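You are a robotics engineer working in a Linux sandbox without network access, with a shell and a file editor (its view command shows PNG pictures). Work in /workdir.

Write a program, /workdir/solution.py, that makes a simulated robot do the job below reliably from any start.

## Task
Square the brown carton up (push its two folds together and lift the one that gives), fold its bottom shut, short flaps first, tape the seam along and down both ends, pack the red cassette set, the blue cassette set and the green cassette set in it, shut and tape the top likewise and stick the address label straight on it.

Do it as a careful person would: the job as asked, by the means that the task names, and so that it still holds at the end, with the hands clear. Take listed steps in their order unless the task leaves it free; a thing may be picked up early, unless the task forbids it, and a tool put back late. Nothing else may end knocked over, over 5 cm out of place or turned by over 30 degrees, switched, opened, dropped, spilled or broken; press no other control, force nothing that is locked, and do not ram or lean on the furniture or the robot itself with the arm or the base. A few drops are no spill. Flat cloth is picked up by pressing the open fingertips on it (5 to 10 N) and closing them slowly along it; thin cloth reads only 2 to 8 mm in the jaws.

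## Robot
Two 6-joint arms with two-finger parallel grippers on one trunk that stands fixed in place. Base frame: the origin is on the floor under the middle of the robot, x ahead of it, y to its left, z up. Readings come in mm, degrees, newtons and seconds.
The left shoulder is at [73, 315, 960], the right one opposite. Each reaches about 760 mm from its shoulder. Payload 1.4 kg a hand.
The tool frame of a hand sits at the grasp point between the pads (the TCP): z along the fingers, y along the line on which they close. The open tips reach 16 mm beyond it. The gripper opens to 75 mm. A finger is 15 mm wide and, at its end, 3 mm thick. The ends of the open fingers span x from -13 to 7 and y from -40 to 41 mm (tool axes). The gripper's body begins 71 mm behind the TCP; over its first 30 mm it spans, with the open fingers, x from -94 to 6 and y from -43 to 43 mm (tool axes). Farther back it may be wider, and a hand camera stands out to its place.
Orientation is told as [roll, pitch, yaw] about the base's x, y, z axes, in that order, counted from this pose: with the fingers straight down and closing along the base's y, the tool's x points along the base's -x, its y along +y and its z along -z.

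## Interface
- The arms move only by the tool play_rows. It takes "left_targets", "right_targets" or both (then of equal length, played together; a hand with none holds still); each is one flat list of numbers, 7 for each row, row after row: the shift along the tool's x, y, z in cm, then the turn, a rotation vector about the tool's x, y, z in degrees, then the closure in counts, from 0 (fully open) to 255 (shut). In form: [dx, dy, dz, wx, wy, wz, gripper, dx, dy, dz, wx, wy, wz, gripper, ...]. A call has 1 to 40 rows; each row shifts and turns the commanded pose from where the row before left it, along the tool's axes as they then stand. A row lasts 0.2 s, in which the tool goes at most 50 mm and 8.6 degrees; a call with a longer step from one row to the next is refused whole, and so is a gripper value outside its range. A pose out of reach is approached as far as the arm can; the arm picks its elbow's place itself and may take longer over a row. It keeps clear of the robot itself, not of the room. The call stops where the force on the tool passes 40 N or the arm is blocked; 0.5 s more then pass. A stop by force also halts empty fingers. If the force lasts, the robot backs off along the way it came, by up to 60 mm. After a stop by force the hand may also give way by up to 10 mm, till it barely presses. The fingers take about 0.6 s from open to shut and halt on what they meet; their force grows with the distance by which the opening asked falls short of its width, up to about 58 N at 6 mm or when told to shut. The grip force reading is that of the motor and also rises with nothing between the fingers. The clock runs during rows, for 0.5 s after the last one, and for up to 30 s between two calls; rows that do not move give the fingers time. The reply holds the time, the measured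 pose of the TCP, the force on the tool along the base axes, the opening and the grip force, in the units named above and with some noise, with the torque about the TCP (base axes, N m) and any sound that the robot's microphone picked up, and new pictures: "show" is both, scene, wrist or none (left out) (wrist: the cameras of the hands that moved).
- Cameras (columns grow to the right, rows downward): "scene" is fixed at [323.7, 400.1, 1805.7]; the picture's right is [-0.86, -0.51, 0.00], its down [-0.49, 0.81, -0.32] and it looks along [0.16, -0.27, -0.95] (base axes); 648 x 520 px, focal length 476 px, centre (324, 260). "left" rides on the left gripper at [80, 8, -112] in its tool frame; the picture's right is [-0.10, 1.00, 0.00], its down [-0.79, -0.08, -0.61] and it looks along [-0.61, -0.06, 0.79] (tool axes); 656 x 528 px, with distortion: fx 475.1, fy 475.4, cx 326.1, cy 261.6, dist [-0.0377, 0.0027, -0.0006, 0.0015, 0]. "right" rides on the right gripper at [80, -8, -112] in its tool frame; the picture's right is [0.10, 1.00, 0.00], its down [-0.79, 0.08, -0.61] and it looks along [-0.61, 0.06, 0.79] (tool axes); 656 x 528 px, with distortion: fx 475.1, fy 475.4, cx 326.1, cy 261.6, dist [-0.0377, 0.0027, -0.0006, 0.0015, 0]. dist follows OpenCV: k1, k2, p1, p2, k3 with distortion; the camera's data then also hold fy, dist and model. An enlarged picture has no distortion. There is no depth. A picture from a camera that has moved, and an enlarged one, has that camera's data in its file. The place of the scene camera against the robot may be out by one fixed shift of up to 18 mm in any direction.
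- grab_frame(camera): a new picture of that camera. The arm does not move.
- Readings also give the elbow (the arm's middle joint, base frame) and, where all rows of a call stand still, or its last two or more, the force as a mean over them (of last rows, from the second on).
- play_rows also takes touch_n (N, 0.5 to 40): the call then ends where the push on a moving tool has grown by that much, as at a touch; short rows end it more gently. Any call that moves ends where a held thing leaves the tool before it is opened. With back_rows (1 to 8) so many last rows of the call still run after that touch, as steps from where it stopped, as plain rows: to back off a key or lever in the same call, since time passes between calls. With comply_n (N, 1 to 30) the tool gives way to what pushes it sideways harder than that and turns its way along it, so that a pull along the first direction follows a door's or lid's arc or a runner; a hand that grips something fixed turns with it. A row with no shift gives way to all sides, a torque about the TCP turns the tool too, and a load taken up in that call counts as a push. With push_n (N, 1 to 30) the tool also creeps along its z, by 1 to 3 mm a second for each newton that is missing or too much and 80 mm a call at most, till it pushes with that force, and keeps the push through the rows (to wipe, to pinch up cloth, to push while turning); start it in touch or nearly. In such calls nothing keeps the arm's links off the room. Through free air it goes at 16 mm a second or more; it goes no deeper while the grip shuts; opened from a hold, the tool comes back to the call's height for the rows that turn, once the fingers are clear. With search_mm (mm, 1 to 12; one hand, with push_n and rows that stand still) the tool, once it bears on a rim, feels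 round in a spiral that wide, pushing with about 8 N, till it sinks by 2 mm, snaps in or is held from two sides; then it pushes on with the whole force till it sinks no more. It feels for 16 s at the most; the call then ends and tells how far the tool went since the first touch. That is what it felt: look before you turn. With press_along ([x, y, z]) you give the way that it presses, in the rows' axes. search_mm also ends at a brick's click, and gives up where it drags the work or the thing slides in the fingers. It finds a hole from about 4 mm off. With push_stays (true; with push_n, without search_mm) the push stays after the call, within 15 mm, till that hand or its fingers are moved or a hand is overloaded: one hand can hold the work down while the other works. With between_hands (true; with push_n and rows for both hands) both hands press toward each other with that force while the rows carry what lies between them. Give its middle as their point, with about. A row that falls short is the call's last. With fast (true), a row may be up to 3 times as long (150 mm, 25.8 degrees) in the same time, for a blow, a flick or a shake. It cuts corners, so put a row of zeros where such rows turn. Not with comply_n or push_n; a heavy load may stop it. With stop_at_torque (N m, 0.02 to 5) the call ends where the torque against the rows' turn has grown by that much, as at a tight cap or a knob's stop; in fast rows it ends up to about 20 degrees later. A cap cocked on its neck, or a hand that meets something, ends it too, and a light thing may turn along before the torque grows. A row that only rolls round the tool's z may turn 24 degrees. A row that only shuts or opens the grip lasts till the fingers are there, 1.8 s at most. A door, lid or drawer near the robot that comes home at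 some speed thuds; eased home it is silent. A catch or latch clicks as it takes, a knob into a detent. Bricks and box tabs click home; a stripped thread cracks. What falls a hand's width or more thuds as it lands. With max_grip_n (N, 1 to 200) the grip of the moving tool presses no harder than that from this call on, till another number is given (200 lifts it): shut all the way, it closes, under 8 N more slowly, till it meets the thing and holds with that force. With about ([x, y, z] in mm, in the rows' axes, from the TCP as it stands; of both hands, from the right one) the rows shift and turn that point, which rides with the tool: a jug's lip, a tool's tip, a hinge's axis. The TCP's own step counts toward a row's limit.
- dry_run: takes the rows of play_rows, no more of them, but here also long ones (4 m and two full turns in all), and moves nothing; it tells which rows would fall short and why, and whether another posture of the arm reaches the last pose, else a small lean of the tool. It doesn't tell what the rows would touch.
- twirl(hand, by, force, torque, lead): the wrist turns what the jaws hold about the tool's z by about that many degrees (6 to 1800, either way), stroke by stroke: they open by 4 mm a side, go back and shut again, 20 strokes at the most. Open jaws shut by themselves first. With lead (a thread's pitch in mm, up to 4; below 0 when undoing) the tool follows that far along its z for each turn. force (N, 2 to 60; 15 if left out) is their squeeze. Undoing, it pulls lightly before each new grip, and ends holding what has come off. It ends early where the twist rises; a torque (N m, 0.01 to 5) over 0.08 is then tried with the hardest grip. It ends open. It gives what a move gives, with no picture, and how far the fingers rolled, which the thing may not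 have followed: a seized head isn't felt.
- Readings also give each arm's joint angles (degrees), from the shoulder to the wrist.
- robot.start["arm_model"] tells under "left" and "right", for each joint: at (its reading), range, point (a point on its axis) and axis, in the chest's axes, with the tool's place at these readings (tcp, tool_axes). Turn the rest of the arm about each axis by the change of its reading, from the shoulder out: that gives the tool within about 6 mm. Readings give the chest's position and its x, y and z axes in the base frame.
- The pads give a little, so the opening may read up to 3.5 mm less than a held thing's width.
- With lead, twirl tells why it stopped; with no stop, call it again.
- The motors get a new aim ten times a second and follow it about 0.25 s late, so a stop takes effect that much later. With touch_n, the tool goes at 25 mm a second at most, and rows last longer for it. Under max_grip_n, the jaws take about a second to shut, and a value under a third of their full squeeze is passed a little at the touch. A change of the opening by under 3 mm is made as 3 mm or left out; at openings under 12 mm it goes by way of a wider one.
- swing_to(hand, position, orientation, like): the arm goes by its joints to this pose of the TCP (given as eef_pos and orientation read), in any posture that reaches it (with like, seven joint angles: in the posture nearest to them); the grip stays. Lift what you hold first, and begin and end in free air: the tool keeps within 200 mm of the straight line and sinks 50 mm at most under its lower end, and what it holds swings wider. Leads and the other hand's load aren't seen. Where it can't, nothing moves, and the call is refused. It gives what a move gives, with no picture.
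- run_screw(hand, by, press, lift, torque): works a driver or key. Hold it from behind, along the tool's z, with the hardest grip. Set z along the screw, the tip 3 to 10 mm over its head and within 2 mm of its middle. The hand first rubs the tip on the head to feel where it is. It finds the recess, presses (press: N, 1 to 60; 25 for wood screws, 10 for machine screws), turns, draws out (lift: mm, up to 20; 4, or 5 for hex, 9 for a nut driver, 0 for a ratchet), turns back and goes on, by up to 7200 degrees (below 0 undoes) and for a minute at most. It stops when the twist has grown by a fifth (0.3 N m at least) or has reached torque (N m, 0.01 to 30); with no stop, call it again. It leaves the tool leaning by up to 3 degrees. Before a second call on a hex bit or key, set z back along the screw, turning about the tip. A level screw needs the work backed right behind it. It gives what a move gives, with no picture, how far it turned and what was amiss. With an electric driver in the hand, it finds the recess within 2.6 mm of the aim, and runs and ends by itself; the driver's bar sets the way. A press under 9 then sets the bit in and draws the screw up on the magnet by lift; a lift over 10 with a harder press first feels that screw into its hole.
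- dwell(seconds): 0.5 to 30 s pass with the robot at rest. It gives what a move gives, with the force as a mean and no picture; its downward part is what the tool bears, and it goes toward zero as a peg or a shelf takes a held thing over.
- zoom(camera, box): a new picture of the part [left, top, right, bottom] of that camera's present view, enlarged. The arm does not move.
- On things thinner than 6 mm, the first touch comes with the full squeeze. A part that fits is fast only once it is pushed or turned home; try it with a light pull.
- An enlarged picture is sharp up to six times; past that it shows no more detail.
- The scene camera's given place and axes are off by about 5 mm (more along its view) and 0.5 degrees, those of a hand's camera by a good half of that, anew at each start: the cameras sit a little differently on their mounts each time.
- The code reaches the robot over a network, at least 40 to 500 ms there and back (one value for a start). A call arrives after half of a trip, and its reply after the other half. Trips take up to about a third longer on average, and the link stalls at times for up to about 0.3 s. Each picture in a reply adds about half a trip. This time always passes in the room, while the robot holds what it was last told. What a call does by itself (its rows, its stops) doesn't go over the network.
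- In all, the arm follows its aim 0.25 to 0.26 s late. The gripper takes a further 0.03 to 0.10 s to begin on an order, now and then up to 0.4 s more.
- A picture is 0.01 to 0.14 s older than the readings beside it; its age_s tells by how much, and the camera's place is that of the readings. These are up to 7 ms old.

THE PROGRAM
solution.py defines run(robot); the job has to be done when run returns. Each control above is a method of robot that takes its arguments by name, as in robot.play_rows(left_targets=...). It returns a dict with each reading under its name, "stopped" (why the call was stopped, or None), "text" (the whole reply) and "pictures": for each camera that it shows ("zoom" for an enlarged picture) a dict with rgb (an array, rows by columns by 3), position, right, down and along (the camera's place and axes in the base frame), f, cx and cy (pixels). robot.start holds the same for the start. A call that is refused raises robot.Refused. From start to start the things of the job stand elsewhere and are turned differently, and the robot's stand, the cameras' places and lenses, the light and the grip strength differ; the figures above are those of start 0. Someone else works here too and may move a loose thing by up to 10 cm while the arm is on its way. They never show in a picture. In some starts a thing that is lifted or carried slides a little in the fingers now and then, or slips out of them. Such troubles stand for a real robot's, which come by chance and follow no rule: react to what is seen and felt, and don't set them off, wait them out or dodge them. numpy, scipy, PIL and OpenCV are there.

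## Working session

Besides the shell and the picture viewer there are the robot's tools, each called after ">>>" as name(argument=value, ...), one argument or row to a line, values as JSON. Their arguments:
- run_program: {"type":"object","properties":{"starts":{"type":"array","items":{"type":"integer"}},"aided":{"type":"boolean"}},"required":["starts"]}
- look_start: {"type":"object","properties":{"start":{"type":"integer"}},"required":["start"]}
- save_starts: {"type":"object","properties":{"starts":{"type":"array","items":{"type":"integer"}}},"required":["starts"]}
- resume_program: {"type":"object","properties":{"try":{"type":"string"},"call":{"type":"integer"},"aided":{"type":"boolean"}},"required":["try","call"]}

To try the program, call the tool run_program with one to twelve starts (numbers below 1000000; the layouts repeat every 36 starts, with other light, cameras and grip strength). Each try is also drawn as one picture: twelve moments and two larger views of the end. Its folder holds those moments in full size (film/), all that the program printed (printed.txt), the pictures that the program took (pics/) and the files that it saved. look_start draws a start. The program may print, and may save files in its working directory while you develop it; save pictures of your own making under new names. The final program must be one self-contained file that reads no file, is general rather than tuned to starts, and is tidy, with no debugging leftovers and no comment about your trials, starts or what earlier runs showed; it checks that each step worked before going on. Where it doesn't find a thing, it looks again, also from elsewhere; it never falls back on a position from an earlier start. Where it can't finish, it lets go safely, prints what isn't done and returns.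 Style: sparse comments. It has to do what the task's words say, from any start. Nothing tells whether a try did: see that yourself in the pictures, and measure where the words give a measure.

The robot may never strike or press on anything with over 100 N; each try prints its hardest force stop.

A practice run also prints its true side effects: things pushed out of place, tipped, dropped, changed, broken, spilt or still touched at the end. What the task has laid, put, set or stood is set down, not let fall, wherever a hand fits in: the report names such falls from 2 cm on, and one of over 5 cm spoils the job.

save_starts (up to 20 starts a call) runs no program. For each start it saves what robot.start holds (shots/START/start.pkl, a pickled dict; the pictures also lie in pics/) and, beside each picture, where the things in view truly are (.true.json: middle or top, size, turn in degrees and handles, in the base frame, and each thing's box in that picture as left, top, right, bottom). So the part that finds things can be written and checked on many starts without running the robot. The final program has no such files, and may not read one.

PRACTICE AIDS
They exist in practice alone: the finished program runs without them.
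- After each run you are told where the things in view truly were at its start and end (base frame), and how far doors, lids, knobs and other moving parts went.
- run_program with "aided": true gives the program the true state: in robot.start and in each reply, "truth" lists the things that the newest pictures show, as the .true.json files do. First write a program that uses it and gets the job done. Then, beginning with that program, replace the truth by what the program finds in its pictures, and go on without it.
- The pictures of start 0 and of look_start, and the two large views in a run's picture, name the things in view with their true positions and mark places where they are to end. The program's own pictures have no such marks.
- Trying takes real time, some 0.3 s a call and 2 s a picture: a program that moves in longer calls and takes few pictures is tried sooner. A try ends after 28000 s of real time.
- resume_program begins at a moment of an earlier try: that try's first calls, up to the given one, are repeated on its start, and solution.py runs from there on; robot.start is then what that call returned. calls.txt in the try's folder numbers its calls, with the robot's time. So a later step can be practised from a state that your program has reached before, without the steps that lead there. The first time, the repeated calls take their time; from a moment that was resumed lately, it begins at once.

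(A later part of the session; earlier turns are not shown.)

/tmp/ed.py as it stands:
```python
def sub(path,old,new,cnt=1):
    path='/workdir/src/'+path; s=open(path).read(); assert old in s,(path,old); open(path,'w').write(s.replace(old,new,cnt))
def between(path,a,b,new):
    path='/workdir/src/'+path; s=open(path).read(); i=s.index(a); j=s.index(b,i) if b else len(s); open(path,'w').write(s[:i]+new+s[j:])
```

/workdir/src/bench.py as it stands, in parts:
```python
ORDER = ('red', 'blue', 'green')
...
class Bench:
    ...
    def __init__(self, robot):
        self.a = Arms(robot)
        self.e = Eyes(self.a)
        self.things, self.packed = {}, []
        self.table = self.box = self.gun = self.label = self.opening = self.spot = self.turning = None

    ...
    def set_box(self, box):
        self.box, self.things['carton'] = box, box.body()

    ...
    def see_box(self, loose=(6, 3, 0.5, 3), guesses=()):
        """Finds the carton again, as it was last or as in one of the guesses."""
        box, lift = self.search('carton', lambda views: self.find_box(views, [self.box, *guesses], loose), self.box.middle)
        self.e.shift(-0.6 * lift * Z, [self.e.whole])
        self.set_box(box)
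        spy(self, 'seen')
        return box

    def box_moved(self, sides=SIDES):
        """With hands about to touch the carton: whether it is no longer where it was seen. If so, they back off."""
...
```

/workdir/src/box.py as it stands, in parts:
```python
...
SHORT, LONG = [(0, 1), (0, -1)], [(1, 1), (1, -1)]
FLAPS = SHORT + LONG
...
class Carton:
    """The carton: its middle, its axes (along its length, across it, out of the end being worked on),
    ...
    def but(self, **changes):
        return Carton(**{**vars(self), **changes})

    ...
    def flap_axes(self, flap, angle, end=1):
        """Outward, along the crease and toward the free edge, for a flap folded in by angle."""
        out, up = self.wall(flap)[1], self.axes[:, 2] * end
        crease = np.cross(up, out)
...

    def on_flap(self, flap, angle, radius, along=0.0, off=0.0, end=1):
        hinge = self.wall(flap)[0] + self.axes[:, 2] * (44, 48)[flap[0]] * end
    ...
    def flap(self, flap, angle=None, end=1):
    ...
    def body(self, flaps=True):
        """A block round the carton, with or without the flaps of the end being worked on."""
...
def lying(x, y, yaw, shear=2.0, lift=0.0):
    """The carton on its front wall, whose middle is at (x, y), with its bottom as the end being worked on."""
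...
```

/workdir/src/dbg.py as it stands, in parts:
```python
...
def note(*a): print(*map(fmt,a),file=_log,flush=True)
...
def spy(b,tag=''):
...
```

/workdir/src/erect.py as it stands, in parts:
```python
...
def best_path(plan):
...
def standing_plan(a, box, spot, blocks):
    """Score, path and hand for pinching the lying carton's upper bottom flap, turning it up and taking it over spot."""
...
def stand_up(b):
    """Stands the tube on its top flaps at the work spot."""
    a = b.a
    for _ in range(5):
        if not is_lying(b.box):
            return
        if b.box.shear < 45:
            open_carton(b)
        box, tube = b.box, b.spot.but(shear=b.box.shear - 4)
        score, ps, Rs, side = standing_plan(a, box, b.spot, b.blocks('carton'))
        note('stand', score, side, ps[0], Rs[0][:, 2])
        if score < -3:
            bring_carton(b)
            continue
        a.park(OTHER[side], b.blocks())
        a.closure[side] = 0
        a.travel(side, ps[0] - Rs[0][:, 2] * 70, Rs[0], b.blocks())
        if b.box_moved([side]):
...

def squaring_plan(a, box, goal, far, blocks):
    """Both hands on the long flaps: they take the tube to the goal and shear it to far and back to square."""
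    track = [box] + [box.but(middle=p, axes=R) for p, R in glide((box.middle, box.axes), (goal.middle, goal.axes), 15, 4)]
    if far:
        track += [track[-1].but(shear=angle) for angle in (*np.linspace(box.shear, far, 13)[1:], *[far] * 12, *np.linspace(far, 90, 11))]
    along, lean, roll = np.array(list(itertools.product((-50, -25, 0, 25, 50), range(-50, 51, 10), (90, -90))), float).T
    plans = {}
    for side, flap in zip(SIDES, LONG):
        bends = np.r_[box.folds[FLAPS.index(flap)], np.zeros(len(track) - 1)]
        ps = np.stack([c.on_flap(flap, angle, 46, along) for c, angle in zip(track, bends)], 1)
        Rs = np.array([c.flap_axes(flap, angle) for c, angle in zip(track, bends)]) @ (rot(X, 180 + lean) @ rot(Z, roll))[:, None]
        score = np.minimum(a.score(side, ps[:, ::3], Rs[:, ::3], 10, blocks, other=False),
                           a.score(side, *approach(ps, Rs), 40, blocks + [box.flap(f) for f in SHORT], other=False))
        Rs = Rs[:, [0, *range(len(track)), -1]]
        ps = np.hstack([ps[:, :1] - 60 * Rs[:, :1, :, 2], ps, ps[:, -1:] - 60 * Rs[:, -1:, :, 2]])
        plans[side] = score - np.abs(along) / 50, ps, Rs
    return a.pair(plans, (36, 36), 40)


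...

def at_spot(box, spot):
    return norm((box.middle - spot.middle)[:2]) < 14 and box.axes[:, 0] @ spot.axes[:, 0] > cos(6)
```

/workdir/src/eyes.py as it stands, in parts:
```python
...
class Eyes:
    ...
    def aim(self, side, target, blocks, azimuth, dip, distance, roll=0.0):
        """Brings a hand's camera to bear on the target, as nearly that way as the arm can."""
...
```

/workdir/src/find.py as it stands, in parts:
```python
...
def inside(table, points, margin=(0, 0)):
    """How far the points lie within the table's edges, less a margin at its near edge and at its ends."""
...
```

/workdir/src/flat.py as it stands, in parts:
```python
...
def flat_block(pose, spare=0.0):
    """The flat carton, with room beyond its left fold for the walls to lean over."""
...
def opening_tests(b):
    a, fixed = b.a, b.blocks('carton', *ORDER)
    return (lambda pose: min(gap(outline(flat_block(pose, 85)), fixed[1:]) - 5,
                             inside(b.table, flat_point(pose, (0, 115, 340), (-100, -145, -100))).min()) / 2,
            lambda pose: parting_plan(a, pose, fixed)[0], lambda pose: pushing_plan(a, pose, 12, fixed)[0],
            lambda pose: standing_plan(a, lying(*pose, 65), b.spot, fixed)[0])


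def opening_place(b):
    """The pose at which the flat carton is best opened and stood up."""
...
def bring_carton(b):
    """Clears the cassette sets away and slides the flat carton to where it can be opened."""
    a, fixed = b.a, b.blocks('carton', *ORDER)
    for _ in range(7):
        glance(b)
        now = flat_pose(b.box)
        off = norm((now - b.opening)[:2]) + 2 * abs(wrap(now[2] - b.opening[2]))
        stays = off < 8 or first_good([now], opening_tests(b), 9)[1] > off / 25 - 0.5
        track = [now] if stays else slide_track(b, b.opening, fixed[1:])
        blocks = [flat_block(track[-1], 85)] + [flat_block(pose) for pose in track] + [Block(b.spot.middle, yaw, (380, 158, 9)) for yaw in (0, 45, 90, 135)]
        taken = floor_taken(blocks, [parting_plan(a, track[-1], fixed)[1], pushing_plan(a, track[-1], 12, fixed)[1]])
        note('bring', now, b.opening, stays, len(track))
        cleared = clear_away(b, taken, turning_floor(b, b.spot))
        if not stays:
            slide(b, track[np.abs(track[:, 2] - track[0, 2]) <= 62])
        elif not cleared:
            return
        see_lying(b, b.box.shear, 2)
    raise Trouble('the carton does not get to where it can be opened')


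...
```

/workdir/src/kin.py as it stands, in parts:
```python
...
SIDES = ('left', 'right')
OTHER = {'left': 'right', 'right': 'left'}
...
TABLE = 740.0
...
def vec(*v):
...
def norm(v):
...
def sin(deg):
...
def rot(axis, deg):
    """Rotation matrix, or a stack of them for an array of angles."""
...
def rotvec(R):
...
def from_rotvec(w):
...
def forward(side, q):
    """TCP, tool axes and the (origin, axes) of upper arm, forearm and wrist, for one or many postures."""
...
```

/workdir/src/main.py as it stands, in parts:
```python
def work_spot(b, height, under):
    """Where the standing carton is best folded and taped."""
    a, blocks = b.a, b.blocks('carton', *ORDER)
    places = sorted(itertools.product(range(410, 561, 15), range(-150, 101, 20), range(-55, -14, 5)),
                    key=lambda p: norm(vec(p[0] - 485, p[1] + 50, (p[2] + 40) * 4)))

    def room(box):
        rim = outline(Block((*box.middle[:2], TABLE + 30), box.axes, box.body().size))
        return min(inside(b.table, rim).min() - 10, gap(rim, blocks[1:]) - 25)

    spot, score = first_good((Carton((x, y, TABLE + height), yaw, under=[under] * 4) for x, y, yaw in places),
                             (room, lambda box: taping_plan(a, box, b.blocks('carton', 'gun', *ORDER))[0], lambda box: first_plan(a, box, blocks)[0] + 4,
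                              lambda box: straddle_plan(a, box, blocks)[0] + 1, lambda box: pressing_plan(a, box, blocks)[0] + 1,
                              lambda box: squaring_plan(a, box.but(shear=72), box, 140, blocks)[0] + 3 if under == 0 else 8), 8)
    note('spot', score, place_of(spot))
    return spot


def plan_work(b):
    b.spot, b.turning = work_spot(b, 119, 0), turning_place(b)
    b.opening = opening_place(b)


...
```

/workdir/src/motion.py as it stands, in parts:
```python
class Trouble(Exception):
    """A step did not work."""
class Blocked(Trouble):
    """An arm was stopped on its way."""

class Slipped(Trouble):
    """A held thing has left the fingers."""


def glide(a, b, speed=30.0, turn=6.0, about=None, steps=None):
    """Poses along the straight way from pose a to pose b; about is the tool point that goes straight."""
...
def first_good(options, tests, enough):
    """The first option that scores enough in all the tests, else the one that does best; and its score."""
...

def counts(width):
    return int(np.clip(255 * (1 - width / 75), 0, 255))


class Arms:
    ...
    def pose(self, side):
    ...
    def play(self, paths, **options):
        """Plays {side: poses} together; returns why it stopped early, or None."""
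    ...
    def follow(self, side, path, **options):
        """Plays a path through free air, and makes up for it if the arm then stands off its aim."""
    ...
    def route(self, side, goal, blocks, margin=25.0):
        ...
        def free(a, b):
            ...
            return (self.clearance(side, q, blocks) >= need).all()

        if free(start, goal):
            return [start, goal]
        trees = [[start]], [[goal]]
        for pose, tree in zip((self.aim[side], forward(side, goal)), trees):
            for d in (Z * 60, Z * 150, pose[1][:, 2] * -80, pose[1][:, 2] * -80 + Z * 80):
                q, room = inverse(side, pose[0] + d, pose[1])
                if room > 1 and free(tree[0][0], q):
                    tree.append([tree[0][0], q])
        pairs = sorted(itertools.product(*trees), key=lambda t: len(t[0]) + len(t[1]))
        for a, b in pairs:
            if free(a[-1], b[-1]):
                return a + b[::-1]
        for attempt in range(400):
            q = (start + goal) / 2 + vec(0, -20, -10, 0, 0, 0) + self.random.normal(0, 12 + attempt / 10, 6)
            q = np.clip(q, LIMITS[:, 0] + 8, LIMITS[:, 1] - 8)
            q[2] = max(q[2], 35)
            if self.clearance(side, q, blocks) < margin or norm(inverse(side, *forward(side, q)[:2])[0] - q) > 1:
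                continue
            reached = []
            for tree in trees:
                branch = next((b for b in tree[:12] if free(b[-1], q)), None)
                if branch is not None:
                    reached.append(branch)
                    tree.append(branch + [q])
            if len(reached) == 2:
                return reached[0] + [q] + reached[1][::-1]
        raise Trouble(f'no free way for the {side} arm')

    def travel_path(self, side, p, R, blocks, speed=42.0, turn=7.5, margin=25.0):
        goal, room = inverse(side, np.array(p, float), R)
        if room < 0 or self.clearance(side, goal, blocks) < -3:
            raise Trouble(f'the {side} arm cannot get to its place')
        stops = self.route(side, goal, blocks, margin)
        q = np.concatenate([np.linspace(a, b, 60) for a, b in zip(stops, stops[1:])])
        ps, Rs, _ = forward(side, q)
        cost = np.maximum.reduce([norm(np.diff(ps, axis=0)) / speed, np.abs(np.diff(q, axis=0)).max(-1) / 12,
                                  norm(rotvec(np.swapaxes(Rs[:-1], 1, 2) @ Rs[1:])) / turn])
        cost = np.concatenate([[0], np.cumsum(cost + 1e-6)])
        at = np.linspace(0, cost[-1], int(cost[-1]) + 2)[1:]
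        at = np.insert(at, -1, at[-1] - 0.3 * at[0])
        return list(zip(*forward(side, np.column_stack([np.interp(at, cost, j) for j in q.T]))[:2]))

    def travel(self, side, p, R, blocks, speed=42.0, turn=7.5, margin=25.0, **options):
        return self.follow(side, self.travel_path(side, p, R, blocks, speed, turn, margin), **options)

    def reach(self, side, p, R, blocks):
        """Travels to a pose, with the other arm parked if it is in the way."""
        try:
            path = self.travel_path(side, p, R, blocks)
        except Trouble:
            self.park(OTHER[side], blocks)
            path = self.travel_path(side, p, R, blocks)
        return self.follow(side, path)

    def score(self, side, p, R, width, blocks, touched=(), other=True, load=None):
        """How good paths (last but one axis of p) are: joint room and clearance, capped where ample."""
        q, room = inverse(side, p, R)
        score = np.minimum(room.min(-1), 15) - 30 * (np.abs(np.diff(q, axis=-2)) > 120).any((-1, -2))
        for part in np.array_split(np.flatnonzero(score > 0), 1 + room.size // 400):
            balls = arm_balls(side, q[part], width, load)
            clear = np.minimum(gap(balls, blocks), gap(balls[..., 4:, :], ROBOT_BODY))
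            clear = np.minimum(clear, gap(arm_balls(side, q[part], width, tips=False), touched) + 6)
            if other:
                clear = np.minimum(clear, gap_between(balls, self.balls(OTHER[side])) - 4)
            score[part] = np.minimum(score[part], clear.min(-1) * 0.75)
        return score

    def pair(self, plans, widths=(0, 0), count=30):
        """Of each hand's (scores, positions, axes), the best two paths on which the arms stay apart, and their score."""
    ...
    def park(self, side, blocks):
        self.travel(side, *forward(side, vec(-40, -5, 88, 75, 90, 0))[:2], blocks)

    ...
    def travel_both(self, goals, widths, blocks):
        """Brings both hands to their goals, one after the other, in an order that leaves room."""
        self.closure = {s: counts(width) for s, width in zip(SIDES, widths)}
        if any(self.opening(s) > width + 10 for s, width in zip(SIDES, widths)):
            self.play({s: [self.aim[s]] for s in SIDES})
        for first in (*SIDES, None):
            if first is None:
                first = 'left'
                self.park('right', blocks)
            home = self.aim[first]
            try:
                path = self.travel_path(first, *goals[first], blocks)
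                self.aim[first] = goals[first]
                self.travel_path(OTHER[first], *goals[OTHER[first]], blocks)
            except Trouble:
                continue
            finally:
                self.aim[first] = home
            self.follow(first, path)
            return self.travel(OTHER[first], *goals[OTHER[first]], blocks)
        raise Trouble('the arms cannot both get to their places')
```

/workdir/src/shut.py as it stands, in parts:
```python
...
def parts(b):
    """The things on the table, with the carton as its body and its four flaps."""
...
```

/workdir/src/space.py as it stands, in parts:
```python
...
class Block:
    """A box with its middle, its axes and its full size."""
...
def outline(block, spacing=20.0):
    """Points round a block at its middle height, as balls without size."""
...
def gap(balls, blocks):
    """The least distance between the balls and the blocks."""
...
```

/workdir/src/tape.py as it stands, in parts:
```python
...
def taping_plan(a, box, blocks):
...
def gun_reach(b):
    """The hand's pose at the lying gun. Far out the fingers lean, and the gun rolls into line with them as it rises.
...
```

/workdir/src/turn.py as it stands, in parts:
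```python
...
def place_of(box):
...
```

```bash
cd /workdir && cat src/tape.py
```

```text
ROLLER = vec(141, -51.5, 0)
GUN_BALLS = np.array([(0, 0, z, 13) for z in (-16, 0, 16)] + [(x, 31.5, 0, 15) for x in (-175, -225, -255, -282)]
                     + [(-106 + 28 * cos(t), 60 + 28 * sin(t), 0, 30) for t in range(0, 360, 45)]
                     + [(-25, 20, 0, 28), (-50, 30, 0, 28), (-145, 70, -20, 12)])
# The tool's pose in the gun's frame, which has its origin in the roller, x toward the nose and y toward the roll.
GUN_GRIP = vec(-178, 31.5, 0), frame(vec(sin(18), 0, -cos(18)), -Y)
GUN_WEIGHT, GUN_MIDDLE = 4.5, vec(-120, 38, -3)
# The roller's way: along the carton, over its top, the handle's tilt, and the push along the carton and up.
DOWN_FAR = [(135, 35, 80, 0, 0), (130, -50, 80, 0, 0)]
UP_FAR = [(116, -50, 80, -5, 0), (116, -36, 80, -5, 1.3), (116, -20, 80, -5, 1.3), (116, -4, 80, -5, 1.3)]
OVER_FAR = [(120, -2, 80, 0, 0), (118, 19, 78, 0, 0), (98, 19, 75, 0, 0), (98, 12, 75, 0, -6), (72, 12, 72, -1.5, -6)]
ALONG = [(x, 12, tilt, -1.5, -6) for x, tilt in ((50, 62), (20, 55), (-10, 50), (-40, 45), (-70, 38), (-97, 35))]
OVER_NEAR = [(-104, 16, 35, 0, 0), (-128, 15, 35, 0, 0), (-128, -17, 32, 0, 0)]
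DOWN_NEAR = [(-116, -17, 32, 5, 0), (-116, -32, 32, 5, -1.3), (-116, -46, 32, 5, -1.3)]
CUT = [(-122, -46, 32, 0, 0), (-124, -46, 50, 0, 0), (-140, -25, 50, 0, 0), (-140, 90, 55, 0, 0)]


def gun_pose(box, along, height, tilt):
    """The gun upright over the seam with its handle raised by tilt."""
    length = box.axes[:, 0]
    return box.at(along, 0, DEPTH / 2 + 1.5 + height), np.column_stack([length, Z, np.cross(length, Z)]) @ rot(Z, -tilt)


def gun_load():
    return np.column_stack([(GUN_BALLS[:, :3] - GUN_GRIP[0]) @ GUN_GRIP[1], GUN_BALLS[:, 3]])


def gun_way(box, way):
    return map(np.array, zip(*(holding(gun_pose(box, *k[:3]), GUN_GRIP) for k in way)))


def taping_plan(a, box, blocks):
    ps, Rs = gun_way(box, DOWN_FAR + OVER_FAR[3:] + ALONG[1::2] + OVER_NEAR[2:] + DOWN_NEAR[2:] + CUT[1:])
    return a.score('right', ps[None], Rs[None], 22, blocks, [box.body(False)], False, gun_load())


def gun_on_table(b):
    return vec(*b.gun[:2], TABLE + 29) + rot(Z, b.gun[2]) @ ROLLER, rot(Z, b.gun[2])


def gun_again(b, views):
    """Where the gun lies now, first sought where it lay."""
    others = b.solids('gun')
    pose = best_fit(lambda k: gun_parts(*k)[:1], [b.gun], (4, 4, 2), views, 'red', [*others, gun_parts(*b.gun)[1]], 4, least=0.6)
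    return find_gun(views, others) if pose is None else pose


def gun_reach(b):
    """The hand's pose at the lying gun. Far out the fingers lean, and the gun rolls into line with them as it rises.

    Also returns how far the handle has to rise for that."""
    (p, R), leans = holding(gun_on_table(b), GUN_GRIP), np.arange(0, 37, 4)
    ps, Rs = p + np.outer(sin(leans), Z * 6), rot(heading(b.gun[2]), leans) @ R
    score = b.a.score('right', ps[:, None] + np.outer((0, 75), Z), repeated(Rs, 2), 52, b.blocks('gun', 'carton'), other=False)
    best = np.argmax(np.minimum(score, 8) - leans / 8)
    note('gun lean', leans[best], score[best])
    return ps[best], Rs[best], 38 * sin(leans[best])


def take_gun(b):
    """Lifts the gun by its handle."""
    a = b.a
    for _ in range(5):
        old, (p, R, _) = b.gun, gun_reach(b)
        a.closure['right'] = counts(52)
        a.reach('right', p + Z * 75, R, b.blocks())
        pose = gun_again(b, [b.e.hand('right'), b.e.scene(p, 450)])
        note('gun', old, pose)
        b.set_gun(b.search('tape gun', lambda views: gun_again(b, views), p, ['right']) if pose is None else pose)
        if pose is None or norm(b.gun - old) > 12:
            continue
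        p, R, rise = gun_reach(b)
        a.move('right', p + Z * 45, R)
        a.move('right', p, speed=12)
        a.settle('right', p, np.zeros(3), 1.5)
        if 17 < a.grip('right', 0, max_grip_n=12) < 27 + rise:
            a.play({'right': [(p + Z * rise * share, R) for share in (0.3, 0.6, 1, 1)]}, max_grip_n=200)
            a.hold('right', gun_load(), GUN_WEIGHT, (GUN_MIDDLE - GUN_GRIP[0]) @ GUN_GRIP[1])
            del b.things['gun'], b.things['gun handle']
            a.play({'right': glide(a.aim['right'], (p + Z * 35, R), 8) + glide((p + Z * 35, R), (p + Z * 70, R), 15)})
            note('gun lifted', a.opening('right'))
            return
        a.grip('right', 52)
        a.move('right', p + Z * 75, R)
    raise Trouble('the tape gun could not be gripped')


def put_gun_back(b):
    a, (p, R, rise) = b.a, gun_reach(b)
    a.reach('right', p + Z * 60, R, b.blocks())
    a.move('right', p + Z * (rise + 8), speed=12)
    a.shift('right', -Z * 6, speed=3)
    a.hold('right', None)
    a.play({'right': [(p + Z * (rise - 1), R)] * 2 + [(p + Z * rise * share, R, counts(52 - 30 * share)) for share in np.linspace(0.9, 0, 8)]})
    a.shift('right', Z * 80)
    b.set_gun(b.gun)


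class Roller:
    """Leads the gun's roller over the carton; slip is where it truly is less where it reads, in the carton's axes."""

    def __init__(self, b):
        self.b, self.slip, self.at = b, np.zeros(3), -GUN_GRIP[0] @ GUN_GRIP[1]

    def pose(self, along, height, tilt, push, lift):
        box = self.b.box
        p, R = holding(gun_pose(box, along, height, tilt), GUN_GRIP)
        return braced('right', p - box.axes @ self.slip, R, box.axes[:, 0] * push + Z * lift, self.at)

    def miss(self, along, height, *_):
        """What the roller lacks of that place, in the carton's axes."""
        box = self.b.box
        return (gun_pose(box, along, height, 0)[0] - self.b.a.point('right', self.at)) @ box.axes - self.slip

    def follow(self, way):
        """Returns how many lengths of tape were heard to come off the roll."""
        a, stops = self.b.a, [self.b.a.aim['right']] + [self.pose(*k) for k in way]
        if a.play({'right': through(stops, 8, 4, self.at)}):
            raise Blocked('the tape gun is held up')
        gspy(self.b, GUN_GRIP, way[-1]); note('      slip', self.slip, 'miss', self.miss(*way[-1]), a.heard)
        return a.heard.count('rip')

    def press(self, place, axis):
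        """Presses on a face, which shows where the roller is along that axis."""
        rips = self.follow([place])
        self.slip[axis] += np.clip(self.miss(*place)[axis], -14, 14)
        return rips + self.follow([place])

    def line_up(self, place):
        """Lines the roller up with the seam, by the camera of the hand that holds the flaps."""
        b, sides = self.b, np.arange(-60, 60.1, 0.5)
        view, box = b.e.hand('left'), b.box
        turns, spans = np.arange(-8, 8.1, 0.5), np.arange(-20, 96, 2.0)
        lines = box.at(0, 0, DEPTH / 2 + 1.5) + (rot(Z, turns) @ box.axes[:, 0])[:, None] * spans[:, None]
        strips = lines[:, None] + np.outer(sides, box.axes[:, 1])[:, None]
        light, free = (vec(*(view.sample(image, strip) for strip in strips)) for image in (view.tones()[..., 1], view.free))
        dips = ((ndimage.median_filter(light, (1, 31, 1)) - light) * ndimage.minimum_filter1d(free, 15, 1)).mean(-1)
        turn, side = np.unravel_index(np.argmax(ndimage.uniform_filter1d(dips, 5)), dips.shape)
        note('seam', turns[turn], sides[side], dips.max())
        if dips.max() > 0.12:
            b.set_box(box.but(middle=box.at(0, sides[side], 0), axes=rot(Z, turns[turn]) @ box.axes))
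        box, roller = b.box, b.a.point('right', self.at)
        lines = (roller - box.axes[:, 0] * 12 + np.outer(np.arange(-4, 16), Z))[:, None] + np.outer(sides, box.axes[:, 1])
        tape = view.sample(view.mask('tape'), lines).mean(0)
        match = np.convolve(tape, np.r_[[-1] * 16, [1] * 100, [-1] * 16] / 100, 'same')
        note('roller', sides[np.argmax(match)], match.max())
        if match.max() > 0.4:
            self.slip[1] = sides[np.argmax(match)]

    def tape_wall(self, clear, way):
        """Rolls over a wall; if no tape comes, again a little to either side."""
        for side in (0, 7, -14):
            self.slip[1] += side
            self.follow(clear)
            if self.press(way[0], 0) + self.follow(way[1:]):
                return True
            self.follow([(clear[-1][0], *way[-1][1:3], 0, 0)])
            clear = clear[-1:]
        self.slip[1] += 7
        return False


def hold_shut(b):
    """Presses both long flaps down with the open left hand; returns whether they lie flat."""
    a, box = b.a, b.box
    length, across = box.axes.T[:2]
    side = 0.5 * FLAP * (sin(box.folds[3]) - sin(box.folds[2]))
    heights, widths = vec(135, 105, 90, 75, 64, 56, 51, 50), vec(75, 75, 75, 70, 62, 54, 48, 48)
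    tips = np.array([box.at(-20, side * share, h) for share, h in zip(np.clip((heights - 60) / 45, 0, 1), heights)])
    leans = np.array([frame(length * sin(t) - Z * cos(t), across) for t in (40, 45, 35)])
    scores, ps, Rs = tip_plan(a, 'left', tips, leans, b.blocks('carton'), [box.body(False)], 75, other=True)
    score, _, axes = best_path((np.minimum(scores, (8, 7, 3)), ps, Rs))
    note('hold', score, axes[0].T @ box.axes)
    path = tip_path('left', tips, np.outer((0, 0, 3, 7, 10, 11, 12, 12), -Z), axes)
    a.closure['left'] = 0
    a.travel('left', *path[0], parts(b))
    if b.box_moved(['left']):
        return False
    a.play({'left': [(*pose, counts(width)) for pose, width in zip(path, widths) for _ in range(2)]})
    spy(b, 'held')
    note('tips', (a.point('left') - box.middle) @ box.axes)
    b.set_box(box.but(folds=(90, 90, 90, 90)))
    return a.point('left')[2] < box.middle[2] + DEPTH / 2 + 12


def pressing_plan(a, box, blocks):
    """The shut left hand bears on the top beside the seam, clear of the gun's way."""
    way = OVER_FAR[-1:] + ALONG[::2] + ALONG[-1:] + DOWN_NEAR[-1:] + CUT[1::2]
    right = arm_balls('right', inverse('right', *gun_way(box, way))[0], 22, gun_load())
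    leans = hands(bearing(-box.axes[:, 1]) + vec(0, 15, 30, 45, 60), (25, 40, 55), range(-180, 1, 45))
    options = []
    for along in (-20, 20):
        score, ps, Rs = tip_plan(a, 'left', np.array([box.at(along, 57, h) for h in (95, 50)]), leans, blocks, [box.body(False)])
        apart = gap_between(arm_balls('left', inverse('left', ps[:, 1:], Rs[:, 1:])[0], 0), right).min(-1)
        options.append(best_path((np.minimum(np.minimum(score, apart / 2 - 2), 9) - 2 * Rs[:, 0, 2, 2] - 1, ps, Rs)))
    return max(options, key=lambda option: option[0])


def press_top(b):
    a = b.a
    score, ps, Rs = pressing_plan(a, b.box, b.blocks('carton'))
    note('press', score, (ps[1] - b.box.middle) @ b.box.axes, Rs[0].T @ b.box.axes)
    a.closure['left'] = 255
    a.travel('left', ps[0], Rs[0], b.blocks())
    a.move('left', ps[1] + Z * 8, speed=12)
    a.move('left', *braced('left', ps[1], Rs[1], -Z * 13), speed=4)


def lay_strip(b):
    """Lays one strip up the far wall, along the seam and down the near wall; returns whether all of it was heard."""
    a, roller = b.a, Roller(b)
    a.reach('right', *roller.pose(*DOWN_FAR[0]), parts(b))
    a.level('right')
    if not hold_shut(b):
        return False
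    roller.line_up(DOWN_FAR[0])
    if not roller.tape_wall(DOWN_FAR, UP_FAR):
        roller.follow(DOWN_FAR[::-1])
        return False
    roller.follow(OVER_FAR[:3])
    rips = roller.press(OVER_FAR[3], 2) + roller.follow(OVER_FAR[4:])
    lift_off(a, 'left', b.box)
    press_top(b)
    spy(b, 'pressed')
    rips += roller.follow(ALONG[:-1])
    roller.slip[2] += np.clip(roller.miss(*ALONG[-2])[2], -10, 10)
    edge = ALONG[-1][0] + roller.miss(*ALONG[-2])[0]
    rips += roller.follow([(edge, *ALONG[-1][1:])])
    roller.slip[0] -= 9
    whole = roller.tape_wall(OVER_NEAR, DOWN_NEAR)
    roller.follow(CUT)
    return whole and rips >= 6


def lift_off(a, side, box):
    """Takes a hand that presses on the carton's top off it."""
    p, R = a.pose(side)
    if p[2] < box.middle[2] + DEPTH / 2 + 45:
        a.move(side, p + Z * 10, R, speed=5)
        a.shift(side, Z * 15 - R[:, 2] * 55)


def near_end_bare(b):
    """Whether the left camera sees bare card where the strip should end."""
    box = b.box
    length, across = box.axes.T[:2]
    points = box.at(-LENGTH / 2 - 3.5, 0, DEPTH / 2) - np.outer((12, 20, 28), Z)
    view = b.e.look('left', points[1], b.blocks(), bearing(length), 40, 330)
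    rows = points[:, None] + np.outer((-50, -42, -34, -12, 0, 12, 34, 42, 50), across)
    step = vec(-0.5, 1, -0.5) @ view.sample(view.tones(), rows).reshape(3, 3, 3, 3).mean((0, 2))
    note('near end', norm(step - step.mean()) * 100, unit(points[1] - view.p) @ length * 100)
    return view.sample(view.free, rows).min() > 0.9 and unit(points[1] - view.p) @ length > 0.5 and norm(step - step.mean()) < 0.05


def tape(b):
    """Tapes the upper end's seam and puts the gun back."""
    a, blocks = b.a, b.blocks('carton', 'gun')
    for _ in range(4):
        whole = False
        if min(taping_plan(a, b.box, blocks)[0], pressing_plan(a, b.box, blocks)[0]) < 3:
            bring_box(b, b.spot)
        try:
            take_gun(b)
            try:
                whole = lay_strip(b)
            except Blocked:
                a.shift('right', Z * 110)
            note('strip', whole)
            lift_off(a, 'left', b.box)
            a.park('left', b.blocks())
            put_gun_back(b)
        except Slipped:
            a.hold('right', None)
            a.shift('right', Z * 60)
            lift_off(a, 'left', b.box)
            b.set_gun(b.search('tape gun', lambda views: gun_again(b, views), gun_on_table(b)[0]))
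        b.see_box((8, 5, 1, 10), [b.box.but(folds=(85, 85, 45, 45))])
        if whole and b.box.folds[2:].min() > 75 and (FAKE or not near_end_bare(b)):
            return b.set_box(b.box.but(folds=[90] * 4))
    raise Trouble('the seam does not get taped')
```

```bash
cd /workdir && grep -n -A32 "^def inverse" src/kin.py; grep -n "LIMITS =" src/kin.py; grep -n -A6 "^def parts" src/shut.py; cat src/find.py
```

```text
103:def inverse(side, p, R):
104-    """Joint angles for one or many poses, and the degrees left to the nearest limit."""
105-    s = SIGN[side]
106-    x, y, z = np.moveaxis((p - R @ vec(44, 0, 166.3) - FOOT[side]) @ FOOT_AXES, -1, 0)
107-    azimuth = np.degrees(np.arctan2(y, x))
108-    M = rot(Z, -azimuth) @ FOOT_AXES.T @ R @ AHEAD.T
109-    pitch = wrap(np.degrees(np.arctan2(-M[..., 2, 0], M[..., 0, 0])) - 60) + 60
110-    yaw = np.degrees(np.arcsin(np.clip(M[..., 1, 0], -1, 1)))
111-    M = rot(Z, -yaw) @ rot(Y, -pitch) @ M
112-    roll = np.degrees(np.arctan2(M[..., 2, 1], M[..., 1, 1]))
113-    r, h = np.hypot(x, y) - 20 - 74 * cos(pitch), z + 74 * sin(pitch)
114-    d = np.hypot(r, h)
115-    bend = np.arccos(np.clip((d * d - UPPER ** 2 - FORE ** 2) / (2 * UPPER * FORE), -1, 1))
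116-    lean = np.degrees(np.arctan2(r, h) - np.arctan2(FORE * np.sin(bend), UPPER + FORE * np.cos(bend)))
117-    elbow = np.degrees(bend + FORE_ANGLE)
118-    q = np.stack([s * azimuth, lean, elbow, pitch - lean - elbow + 90, 90 - s * yaw, s * roll], -1)
119-    room = np.minimum(q - ZERO[side] - LIMITS[:, 0], LIMITS[:, 1] + ZERO[side] - q).min(-1)
120-    return q, np.minimum(room, (UPPER + FORE - d) / 2)
121-
122-
123-def read_joints(side, p, R):
124-    """The joints' readings that go with a pose as the robot tells it."""
125-    return inverse(side, FOOT[side] + FOOT_AXES @ (p - READ_FOOT[side]), FOOT_AXES @ R)[0]
126-
127-
128-def read_pose(side, q):
129-    """The pose that the robot tells for these readings of its joints."""
130-    p, R, _ = forward(side, q)
131-    return READ_FOOT[side] + (p - FOOT[side]) @ FOOT_AXES, FOOT_AXES.T @ R
132-
133-
134-def jacobian(side, q):
135-    """Shift in mm and turn in degrees of the tool for each degree of each joint."""
16:LIMITS = np.array([[-148, 173], [-88, 118], [2, 175], [-88, 88], [2, 178], [-118, 118]], float)
34:def parts(b):
35-    """The things on the table, with the carton as its body and its four flaps."""
36-    return b.blocks('carton') + [b.box.body(False)] + [b.box.flap(f) for f in FLAPS]
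37-
38-
39-def pinch(b, side, p, R):
40-    b.a.closure[side] = counts(36)
LABEL = vec(76, 114)


def gun_parts(x, y, yaw):
    """The handle and the roll of the gun as it lies on its side."""
    at = lambda *local: vec(x, y, TABLE) + rot(Z, yaw) @ vec(*local)
    return [Block(at(-89.5, -20, 29), yaw, (130, 24, 32)), Block(at(35, 8, 29), yaw, (80, 80, 50))]


def label_sheet(x, y, yaw, height=75.0):
    return Block((x, y, TABLE + height), rot(Z, yaw) @ np.column_stack([Z, X, Y]), (0.2, *LABEL))


def find_table(views):
    """The table's near edge and its left and right ends."""
    grey = np.nan_to_num(plan_of(views, 'paper', 0)) > 0.5
    xs, ys = GROUND[:, 0, 0], GROUND[0, :, 1]
    near = np.argmax(grey[:, np.abs(ys) < 450].mean(1) > 0.25)
    ends = ys[ndimage.binary_opening(grey[near + 10:near + 70].mean(0) > 0.5, np.ones(15))]
    return xs[near] - CELL / 2, ends.max(), ends.min()


def inside(table, points, margin=(0, 0)):
    """How far the points lie within the table's edges, less a margin at its near edge and at its ends."""
    near, left, right = table
    return np.minimum(points[..., 0] - near - margin[0], np.minimum(left - points[..., 1], points[..., 1] - right) - margin[1])


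def find_leaflet(marks):
    marks = marks[(marks[:, 2] > TABLE + 85) & (marks[:, 0] > 540) & (np.abs(marks[:, 1]) < 600)]
    if len(marks) < 30:
        raise Trouble('the leaflet is not to be seen')
    feet = marks[:, :2] - np.outer(marks[:, 2] - TABLE, (0.577, 0))
    line = least_squares(lambda k: k[0] + k[1] * feet[:, 1] - feet[:, 0], (np.median(feet[:, 0]), 0), loss='cauchy', f_scale=4).x
    y = np.percentile(marks[np.abs(line[0] + line[1] * feet[:, 1] - feet[:, 0]) < 8, 1], (1, 99)).mean() - 18
    return easel((line[0] + line[1] * y, y), bearing((line[1], 1)), 470)


def find_flat(views, others=()):
    """The flat carton's (x, y, yaw) and how far it seems to lie over the table."""
    shape = lambda k: lying(*k[:3], lift=k[3]).plates()
    guesses = [(*(p[:2] - 70 * heading(p[2])[:2]), p[2], 0) for p in locate([(plan_of(views, 'card', 10, others), (340, 240))], count=2)]
    values = best_fit(shape, guesses, (7, 7, 2, 6), views, 'card', others, 12)
    if values is None:
        return None
    middle = vec(*values[:2], TABLE + values[3] + 11) + 70 * heading(values[2])

    def slots(yaw):
        lines = middle + np.array(list(itertools.product((-105, -85, -65, 65, 85, 105), range(-40, -19), (0,))))[:, (1, 0, 2)] @ rot(Z, yaw).T
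        tones, free = (np.concatenate([v.sample(image(v), lines.reshape(6, -1, 3)) for v in views])
                       for image in (lambda v: v.tones()[..., 1], lambda v: v.free))
        return np.mean((np.median(tones, 1) - tones.min(1))[free.min(1) > 0.9].tolist() or 0.2)

    yaw = wrap(max((values[2], values[2] + 180), key=slots))
    return best_fit(shape, [(*(middle - 70 * heading(yaw))[:2], yaw, values[3])], (2, 2, 1, 3), views, 'card', others, 12)


def elsewhere(views, box, others):
    """Where on the table an opened carton in that state may be."""
    body = box.body()
    level, top = np.flatnonzero(np.abs(body.axes[2]) < 0.5), 2 * (body.middle[2] - TABLE)
    for place in locate([(plan_of(views, 'card', share * top, others), body.size[level]) for share in (0.1, 0.4, 0.7)], count=2):
        R = rot(Z, wrap(place[2] - bearing(body.axes[:, level[0]]), 180))
        yield box.but(middle=vec(*place[:2], body.middle[2]) + R @ (box.middle - body.middle), axes=R @ box.axes)


def find_gun(views, others=()):
    guesses = locate([(plan_of(views, 'red', 57, others), (62, 62), (35, 8)), (plan_of(views, 'red', 42, others), (130, 24), (-90, -20)),
                      (plan_of(views, 'tape', 53, others), (100, 100), (35, 8))], 360, 1, 0.3)
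    return best_fit(lambda k: gun_parts(*k)[:1], guesses, (4, 4, 3), views, 'red', [*others, *(gun_parts(*g)[1] for g in guesses)], 4, least=0.4)


def find_label(views, table, others=()):
    """The label as it lies on its feeder."""
    dark = plan_of(views, 'dark', 72, others) * (inside(table, GROUND, (10, 70)) > 0), (120, 118), (0, 26)
    light = ndimage.grey_closing(np.nan_to_num(plan_of(views, 'paper', 75, others)), 3), LABEL
    guesses = [g for g in locate([dark, dark, light], 360, 8) if abs(wrap(g[2] + 90)) < 75]
    return best_fit(lambda k: [label_sheet(*k)], guesses, (6, 6, 4), views, 'paper', others, 4)


def find_cassette(views, colour, others=(), masked=()):
    """A cassette set that stands on its long edge."""
    clear = np.all([b.distance(GROUND + Z * 30) > 0 for b in [TABLE_TOP, *masked]], 0)
    guesses = locate([(plan_of(views, colour, height, others) * clear, CASSETTE[:2]) for height in (70, 45)])
    return best_fit(lambda k: [cassette(*k)], [(*g, 0) for g in guesses], (8, 8, 5, 3), views, colour, others, 6)
```

```bash
cd /workdir && grep -n -B1 -A22 "^def arm_balls" src/space.py src/kin.py | cut -d- -f3- | cut -c1-200; grep -n "HAND_BALLS =\|ROBOT_BODY =" -A4 src/space.py | cut -c1-220; cat ed.py /tmp/ed.py 2>/dev/null | head -20
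```

```text
src/space.py:32:def arm_balls(side, q, width, load=None, tips=True):
    """Balls round the arm in postures q; without tips the finger ends are left out."""
    p, R, links = forward(side, q)
    finger = FINGER_BALLS[0 if tips else 3:] + vec(0, width / 2, 0, 0)
    hand = [HAND_BALLS, finger, finger * vec(1, -1, 1, 1)] + ([] if load is None else [load])
    parts = [place_balls(b, *link) for b, link in zip(LINK_BALLS, links)]
    return np.concatenate(parts + [place_balls(np.concatenate(hand), p, R)], -2)


def arm_solids(side, q, width, load=None):
    """Groups of balls whose hulls cover the arm, for what it hides from a camera."""
    p, R, links = forward(side, q)
    finger = FINGER_HULL + vec(0, width / 2, 0, 0)
    hand = [HAND_BALLS[:13], HAND_BALLS[13:16], HAND_BALLS[16:], finger, finger * vec(1, -1, 1, 1)] + ([] if load is None else [load])
    return [place_balls(b, *link) for b, link in zip(LINK_BALLS, links)] + [place_balls(b, p, R) for b in hand]


def outline(block, spacing=20.0):
    """Points round a block at its middle height, as balls without size."""
    corners = block.size[:2] / 2 * np.array([(1, 1), (-1, 1), (-1, -1), (1, -1), (1, 1)])
    rim = np.concatenate([np.linspace(p, q, int(norm(q - p) / spacing) + 1, False) for p, q in zip(corners, corners[1:])])
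    return np.pad(block.middle + rim @ block.axes[:, :2].T, ((0, 0), (0, 1)))

6:HAND_BALLS = np.array([(x, y, -78, 14) for x in (-83, -57, -31, -5) for y in (-31, 0, 31)]
7-                      + [(-85, 0, -102, 14), (-44, 0, -112, 30), (-44, 0, -140, 30), (-44, 0, -168, 34)]
8-                      + [(x, 0, -126, 9) for x in (5, 25, 45, 65)] + [(88, 0, -123, 21)], float)
9-FINGER_BALLS = np.array([(1, 1, 12, 4), (2, 2, -3, 4), (-16, 2, -3, 4), (0, 5, -25, 6), (-16, 5, -25, 6),
10-                         (-34, 5, -25, 6), (-3, 10, -50, 10), (-27, 10, -50, 10), (-52, 10, -50, 10),
--
71:ROBOT_BODY = [Block((0, 0, 870), 0, (330, 900, 50)), Block((0, 0, 1200), 0, (70, 70, 700)),
72-              Block((0, 0, 1620), 0, (260, 420, 220))]
73-
74-
75-def hand(azimuth, tilt, roll=0.0):
def sub(path,old,new,cnt=1):
    path='/workdir/src/'+path; s=open(path).read(); assert old in s,(path,old); open(path,'w').write(s.replace(old,new,cnt))
def between(path,a,b,new):
    path='/workdir/src/'+path; s=open(path).read(); i=s.index(a); j=s.index(b,i) if b else len(s); open(path,'w').write(s[:i]+new+s[j:])
def sub(path,old,new,cnt=1):
    path='/workdir/src/'+path; s=open(path).read(); assert old in s,(path,old); open(path,'w').write(s.replace(old,new,cnt))
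def between(path,a,b,new):
    path='/workdir/src/'+path; s=open(path).read(); i=s.index(a); j=s.index(b,i) if b else len(s); open(path,'w').write(s[:i]+new+s[j:])
```

```bash
cd /workdir && cp -r src /tmp/src_ctx15 && cat > /tmp/e1.py <<'EOF'
import sys; sys.path.insert(0,'/workdir')
from ed import *
between('erect.py','def squaring_plan','def at_spot','''def toward(box, goal, shares=(1, 2 / 3, 1 / 3)):
    """The carton as it is, at shares of its way to the goal."""
    w = rotvec(box.axes.T @ goal.axes)
    return [box.but(middle=box.middle + (goal.middle - box.middle) * t, axes=box.axes @ from_rotvec(w * t)) for t in shares]


def tube_track(box, via, far, goal):
    """The tube's states as it goes to via, is sheared to far and back to square there, and goes on to the goal."""
    leg = lambda c, end: [c.but(middle=p, axes=R) for p, R in glide((c.middle, c.axes), (end.middle, end.axes), 15, 4)]
    track = [box] + leg(box, via)
    if far:
        track += [track[-1].but(shear=angle) for angle in (*np.linspace(box.shear, far, 13)[1:], *[far] * 12, *np.linspace(far, 90, 11))]
    return track + leg(track[-1], goal)


def flap_paths(a, side, flap, track, blocks):
    """Scores and paths for a hand that comes down on a long flap of the standing tube and takes it along the track."""
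    along, lean, roll = np.array(list(itertools.product((-70, -45, -20, 0, 20, 45, 70), range(-70, 71, 10), (90, -90))), float).T
    states = [(track[0], track[0].folds[FLAPS.index(flap)], radius) for radius in (96, 46)] + [(c, 0, 46) for c in track[1:]] + [(track[-1], 0, 96)]
    ps = np.stack([c.on_flap(flap, angle, radius, along) for c, angle, radius in states], 1)
    Rs = np.array([c.flap_axes(flap, angle) for c, angle, _ in states]) @ (rot(X, 180 + lean) @ rot(Z, roll))[:, None]
    checked = np.r_[1:len(states) - 1:3, -1]
    score = np.minimum(a.score(side, ps[:, :2], Rs[:, :2], 40, blocks + [track[0].flap(f) for f in SHORT], [track[0].flap(flap)], False),
                       a.score(side, ps[:, checked], Rs[:, checked], 10, blocks, other=False))
    return np.minimum(score, 11) - np.abs(along) / 50, ps, Rs


def squaring_plan(a, track, blocks):
    return a.pair({s: flap_paths(a, s, flap, track, blocks) for s, flap in zip(SIDES, LONG)}, (36, 36), 60)


def dragging_plan(a, track, blocks):
    options = [(best_path(flap_paths(a, s, flap, track, blocks)), s) for s in SIDES for flap in LONG]
    (score, ps, Rs), side = max(options, key=lambda option: option[0][0])
    return score, {side: (ps, Rs)}


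def standing_place(b):
    """Where the tube is best stood up, so that both hands get at its flaps while it is still slanted."""
    blocks, spot = b.blocks('carton', *ORDER), place_of(b.spot)
    places = sorted(itertools.product(range(410, 501, 15), range(-100, 41, 20), range(-40, -4, 10)),
                    key=lambda p: norm((p - 0.75 * vec(425, -40, -17) - 0.25 * spot) * (1, 0.7, 2)))

    def room(box):
        rim = outline(Block((*box.middle[:2], TABLE + 30), box.axes, box.body().size))
        return min(inside(b.table, box.middle) / 3 - 22, gap(rim, blocks[1:]) - 25)

    place, score = first_good((Carton((x, y, TABLE + 119), yaw, 50) for x, y, yaw in places),
                              (room, lambda box: squaring_plan(b.a, tube_track(box, box, 140, box), blocks)[0]), 8)
    note('standing', score, place_of(place))
    return place


def square(b):
    """Works the standing tube's creases until it stays square, and takes it to the work spot."""
    a, over = b.a, {1: 140.0, -1: 46.0}
    for _ in range(7):
        box, blocks = b.box, b.blocks('carton')
        way = 1 if box.shear < 90 else -1
        off = abs(box.shear - 90) > 4.5 and box.under.max() < 45
        if not off and at_spot(box, b.spot):
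            return
        far, home = over[way] if off else None, b.standing if off else b.spot
        tracks = [tube_track(box, box, far, goal) for goal in toward(box, b.spot, (1, 0.5, 0) if off else (1, 0.7, 0.4))]
        track, score = first_good(tracks + [tube_track(box, home, far, home)], [lambda track: squaring_plan(a, track, blocks)[0]], 3)
        plan = squaring_plan
        if score < 0:
            tracks, plan, off = [tube_track(box, goal, None, goal) for goal in toward(box, home)], dragging_plan, False
            track = first_good(tracks, [lambda track: plan(a, track, blocks)[0]], 3)[0]
        score, plans = plan(a, track, blocks)
        note('square', score, box.shear, over[way], list(plans), place_of(track[-1]))
        a.travel_both({s: parked(s) for s in SIDES} | {s: (ps[0], Rs[0]) for s, (ps, Rs) in plans.items()}, (38, 38), parts(b))
        if b.box_moved(plans):
            b.see_box((12, 6, 3, 4))
            continue
        a.play({s: glide(a.aim[s], (ps[1], Rs[1]), 15) + [(ps[1], Rs[1], 255)] for s, (ps, Rs) in plans.items()}, max_grip_n=30)
        spy(b, 'pinched')
        a.play({s: list(zip(ps, Rs))[1:-1] for s, (ps, Rs) in plans.items()})
        spy(b, 'sheared')
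        a.play({s: [(ps[-2], Rs[-2], counts(36))] + glide(a.aim[s], (ps[-1], Rs[-1]), 15) for s, (ps, Rs) in plans.items()})
        b.set_box(track[-1])
        over[way] += off * np.clip(90 - b.see_box((6, 4, 6, 4)).shear, -10, 10)
    if abs(b.box.shear - 90) > 8:
        raise Trouble('the carton does not stay square')


''')
sub('erect.py','"""Stands the tube on its top flaps at the work spot."""','"""Stands the tube on its top flaps."""')
sub('erect.py','box, tube = b.box, b.spot.but(shear=b.box.shear - 4)','box, tube = b.box, b.standing.but(shear=b.box.shear - 4)')
sub('erect.py','standing_plan(a, box, b.spot, b.blocks','standing_plan(a, box, b.standing, b.blocks')
sub('flat.py','standing_plan(a, lying(*pose, 65), b.spot, fixed)','standing_plan(a, lying(*pose, 65), b.standing, fixed)')
sub('flat.py','''        blocks = [flat_block(track[-1], 85)] + [flat_block(pose) for pose in track] + [Block(b.spot.middle, yaw, (380, 158, 9)) for yaw in (0, 45, 90, 135)]
''','''        blocks = [flat_block(track[-1], 85)] + [flat_block(pose) for pose in track] + [Block(b.spot.middle, b.spot.axes, (300, 240, 9))]
        blocks += [Block(b.standing.middle, yaw, (380, 158, 9)) for yaw in (0, 45, 90, 135)]
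''')
sub('bench.py','self.opening = self.spot = self.turning = None','self.opening = self.standing = self.spot = self.turning = None')
sub('main.py','''    b.opening = opening_place(b)''','''    b.standing = standing_place(b)
    b.opening = opening_place(b)''')
sub('main.py','squaring_plan(a, box.but(shear=72), box, 140, blocks)[0] + 3 if under == 0 else 8), 8)','squaring_plan(a, tube_track(box.but(shear=76), box, 140, box), blocks)[0] + 3 if under == 0 else 8), 8)')
sub('main.py','''(room, lambda box: taping_plan(a, box, b.blocks('carton', 'gun', *ORDER))[0], lambda''','''(room, lambda box: gun_reach(b, [box.body()])[3] + 4, lambda box: taping_plan(a, box, b.blocks('carton', 'gun', *ORDER))[0],
                              lambda''')
# motion
sub('motion.py','''def counts(width):''','''def parked(side):
    return forward(side, vec(-40, -5, 88, 75, 90, 0))[:2]


def counts(width):''')
sub('motion.py','self.travel(side, *forward(side, vec(-40, -5, 88, 75, 90, 0))[:2], blocks)','self.travel(side, *parked(side), blocks)')
sub('motion.py','if room > 1 and free(tree[0][0], q):','if room > 4 and free(tree[0][0], q):')
sub('motion.py','q[2] = max(q[2], 35)','q[2] = max(q[2], 55)')
between('motion.py','    def travel(self','    def score(','''    def travel(self, side, p, R, blocks, margin=25.0):
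        for _ in range(3):
            if not self.follow(side, self.travel_path(side, p, R, blocks, margin=margin)) or norm(self.pose(side)[0] - p) < 12:
                return
        raise Blocked(f'the {side} arm is held up on its way')

    def reach(self, side, p, R, blocks):
        """Travels to a pose, with the other arm parked if it is in the way."""
        try:
            self.travel(side, p, R, blocks)
        except NoWay:
            self.park(OTHER[side], blocks)
            self.travel(side, p, R, blocks)

''')
sub('motion.py','''class Slipped(Trouble):''','''class NoWay(Trouble):
    """An arm has no free way to its place."""


class Slipped(Trouble):''')
sub('motion.py',"raise Trouble(f'no free way for the {side} arm')","raise NoWay(f'the {side} arm has no free way')")
sub('motion.py',"raise Trouble(f'the {side} arm cannot get to its place')","raise NoWay(f'the {side} arm cannot get to its place')")
sub('motion.py',"""            except Trouble:
                continue
            finally:
                self.aim[first] = home
            self.follow(first, path)
""","""            except NoWay:
                continue
            finally:
                self.aim[first] = home
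            if self.follow(first, path):
                self.travel(first, *goals[first], blocks)
""")
sub('motion.py',"raise Trouble('the arms cannot both get to their places')","raise NoWay('the arms cannot both get to their places')")
# gun
sub('tape.py','def gun_reach(b):','def gun_reach(b, carton):')
sub('tape.py','Also returns how far the handle has to rise for that."""','Also returns how far the handle has to rise for that, and a score."""')
sub('tape.py',"52, b.blocks('gun', 'carton'), other=False)","52, b.blocks('gun', 'carton', *ORDER) + carton, other=False)")
sub('tape.py',"""    note('gun lean', leans[best], score[best])
    return ps[best], Rs[best], 38 * sin(leans[best])""","""    return ps[best], Rs[best], 38 * sin(leans[best]), score[best] - min(0, score.max())""")
EOF
python3 /tmp/e1.py; grep -n "a.travel(\|\.follow(\|travel_path(" src/{eyes,shut,carry,flat,erect,tape,turn,label,pack,main,bench}.py | grep -v roller | cut -c1-170; sed -n '/^def shut(b)/,$p' src/shut.py
```

```text
src/eyes.py:62:                a.travel(side, p[i], R[i], blocks)
src/shut.py:120:    a.travel('right', *pushing[0], parts(b))
src/carry.py:100:            a.travel('left', *stops[0], b.blocks(colour), margin=14)
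src/erect.py:50:        a.travel(side, ps[0] - Rs[0][:, 2] * 70, Rs[0], b.blocks())
src/tape.py:124:        rips = self.follow([place])
src/tape.py:126:        return rips + self.follow([place])
src/tape.py:153:            self.follow(clear)
src/tape.py:154:            if self.press(way[0], 0) + self.follow(way[1:]):
src/tape.py:156:            self.follow([(clear[-1][0], *way[-1][1:3], 0, 0)])
src/tape.py:175:    a.travel('left', *path[0], parts(b))
src/tape.py:203:    a.travel('left', ps[0], Rs[0], b.blocks())
def shut(b):
    """Folds the upper end's flaps in, the short ones first, till the long ones stay leaning over them."""
    for _ in range(6):
        if b.box.folds[2:].min() > 28:
            return
        trapped = b.box.folds[2:].max() > 25
        if not trapped:
            square(b)
        elif first_plan(b.a, b.box, b.blocks('carton'))[0] < 0:
            bring_box(b, b.spot)
        if trapped or fold_short(b):
            fold_long(b, not trapped)
            b.set_box(b.box.but(folds=(85, 85, 39, 44)))
        b.see_box((8, 5, 1, 12), [b.box.but(folds=f) for f in ((85, 85, 35, 10), (55, 55, 10, 10))])
    raise Trouble('the flaps do not stay folded')
```

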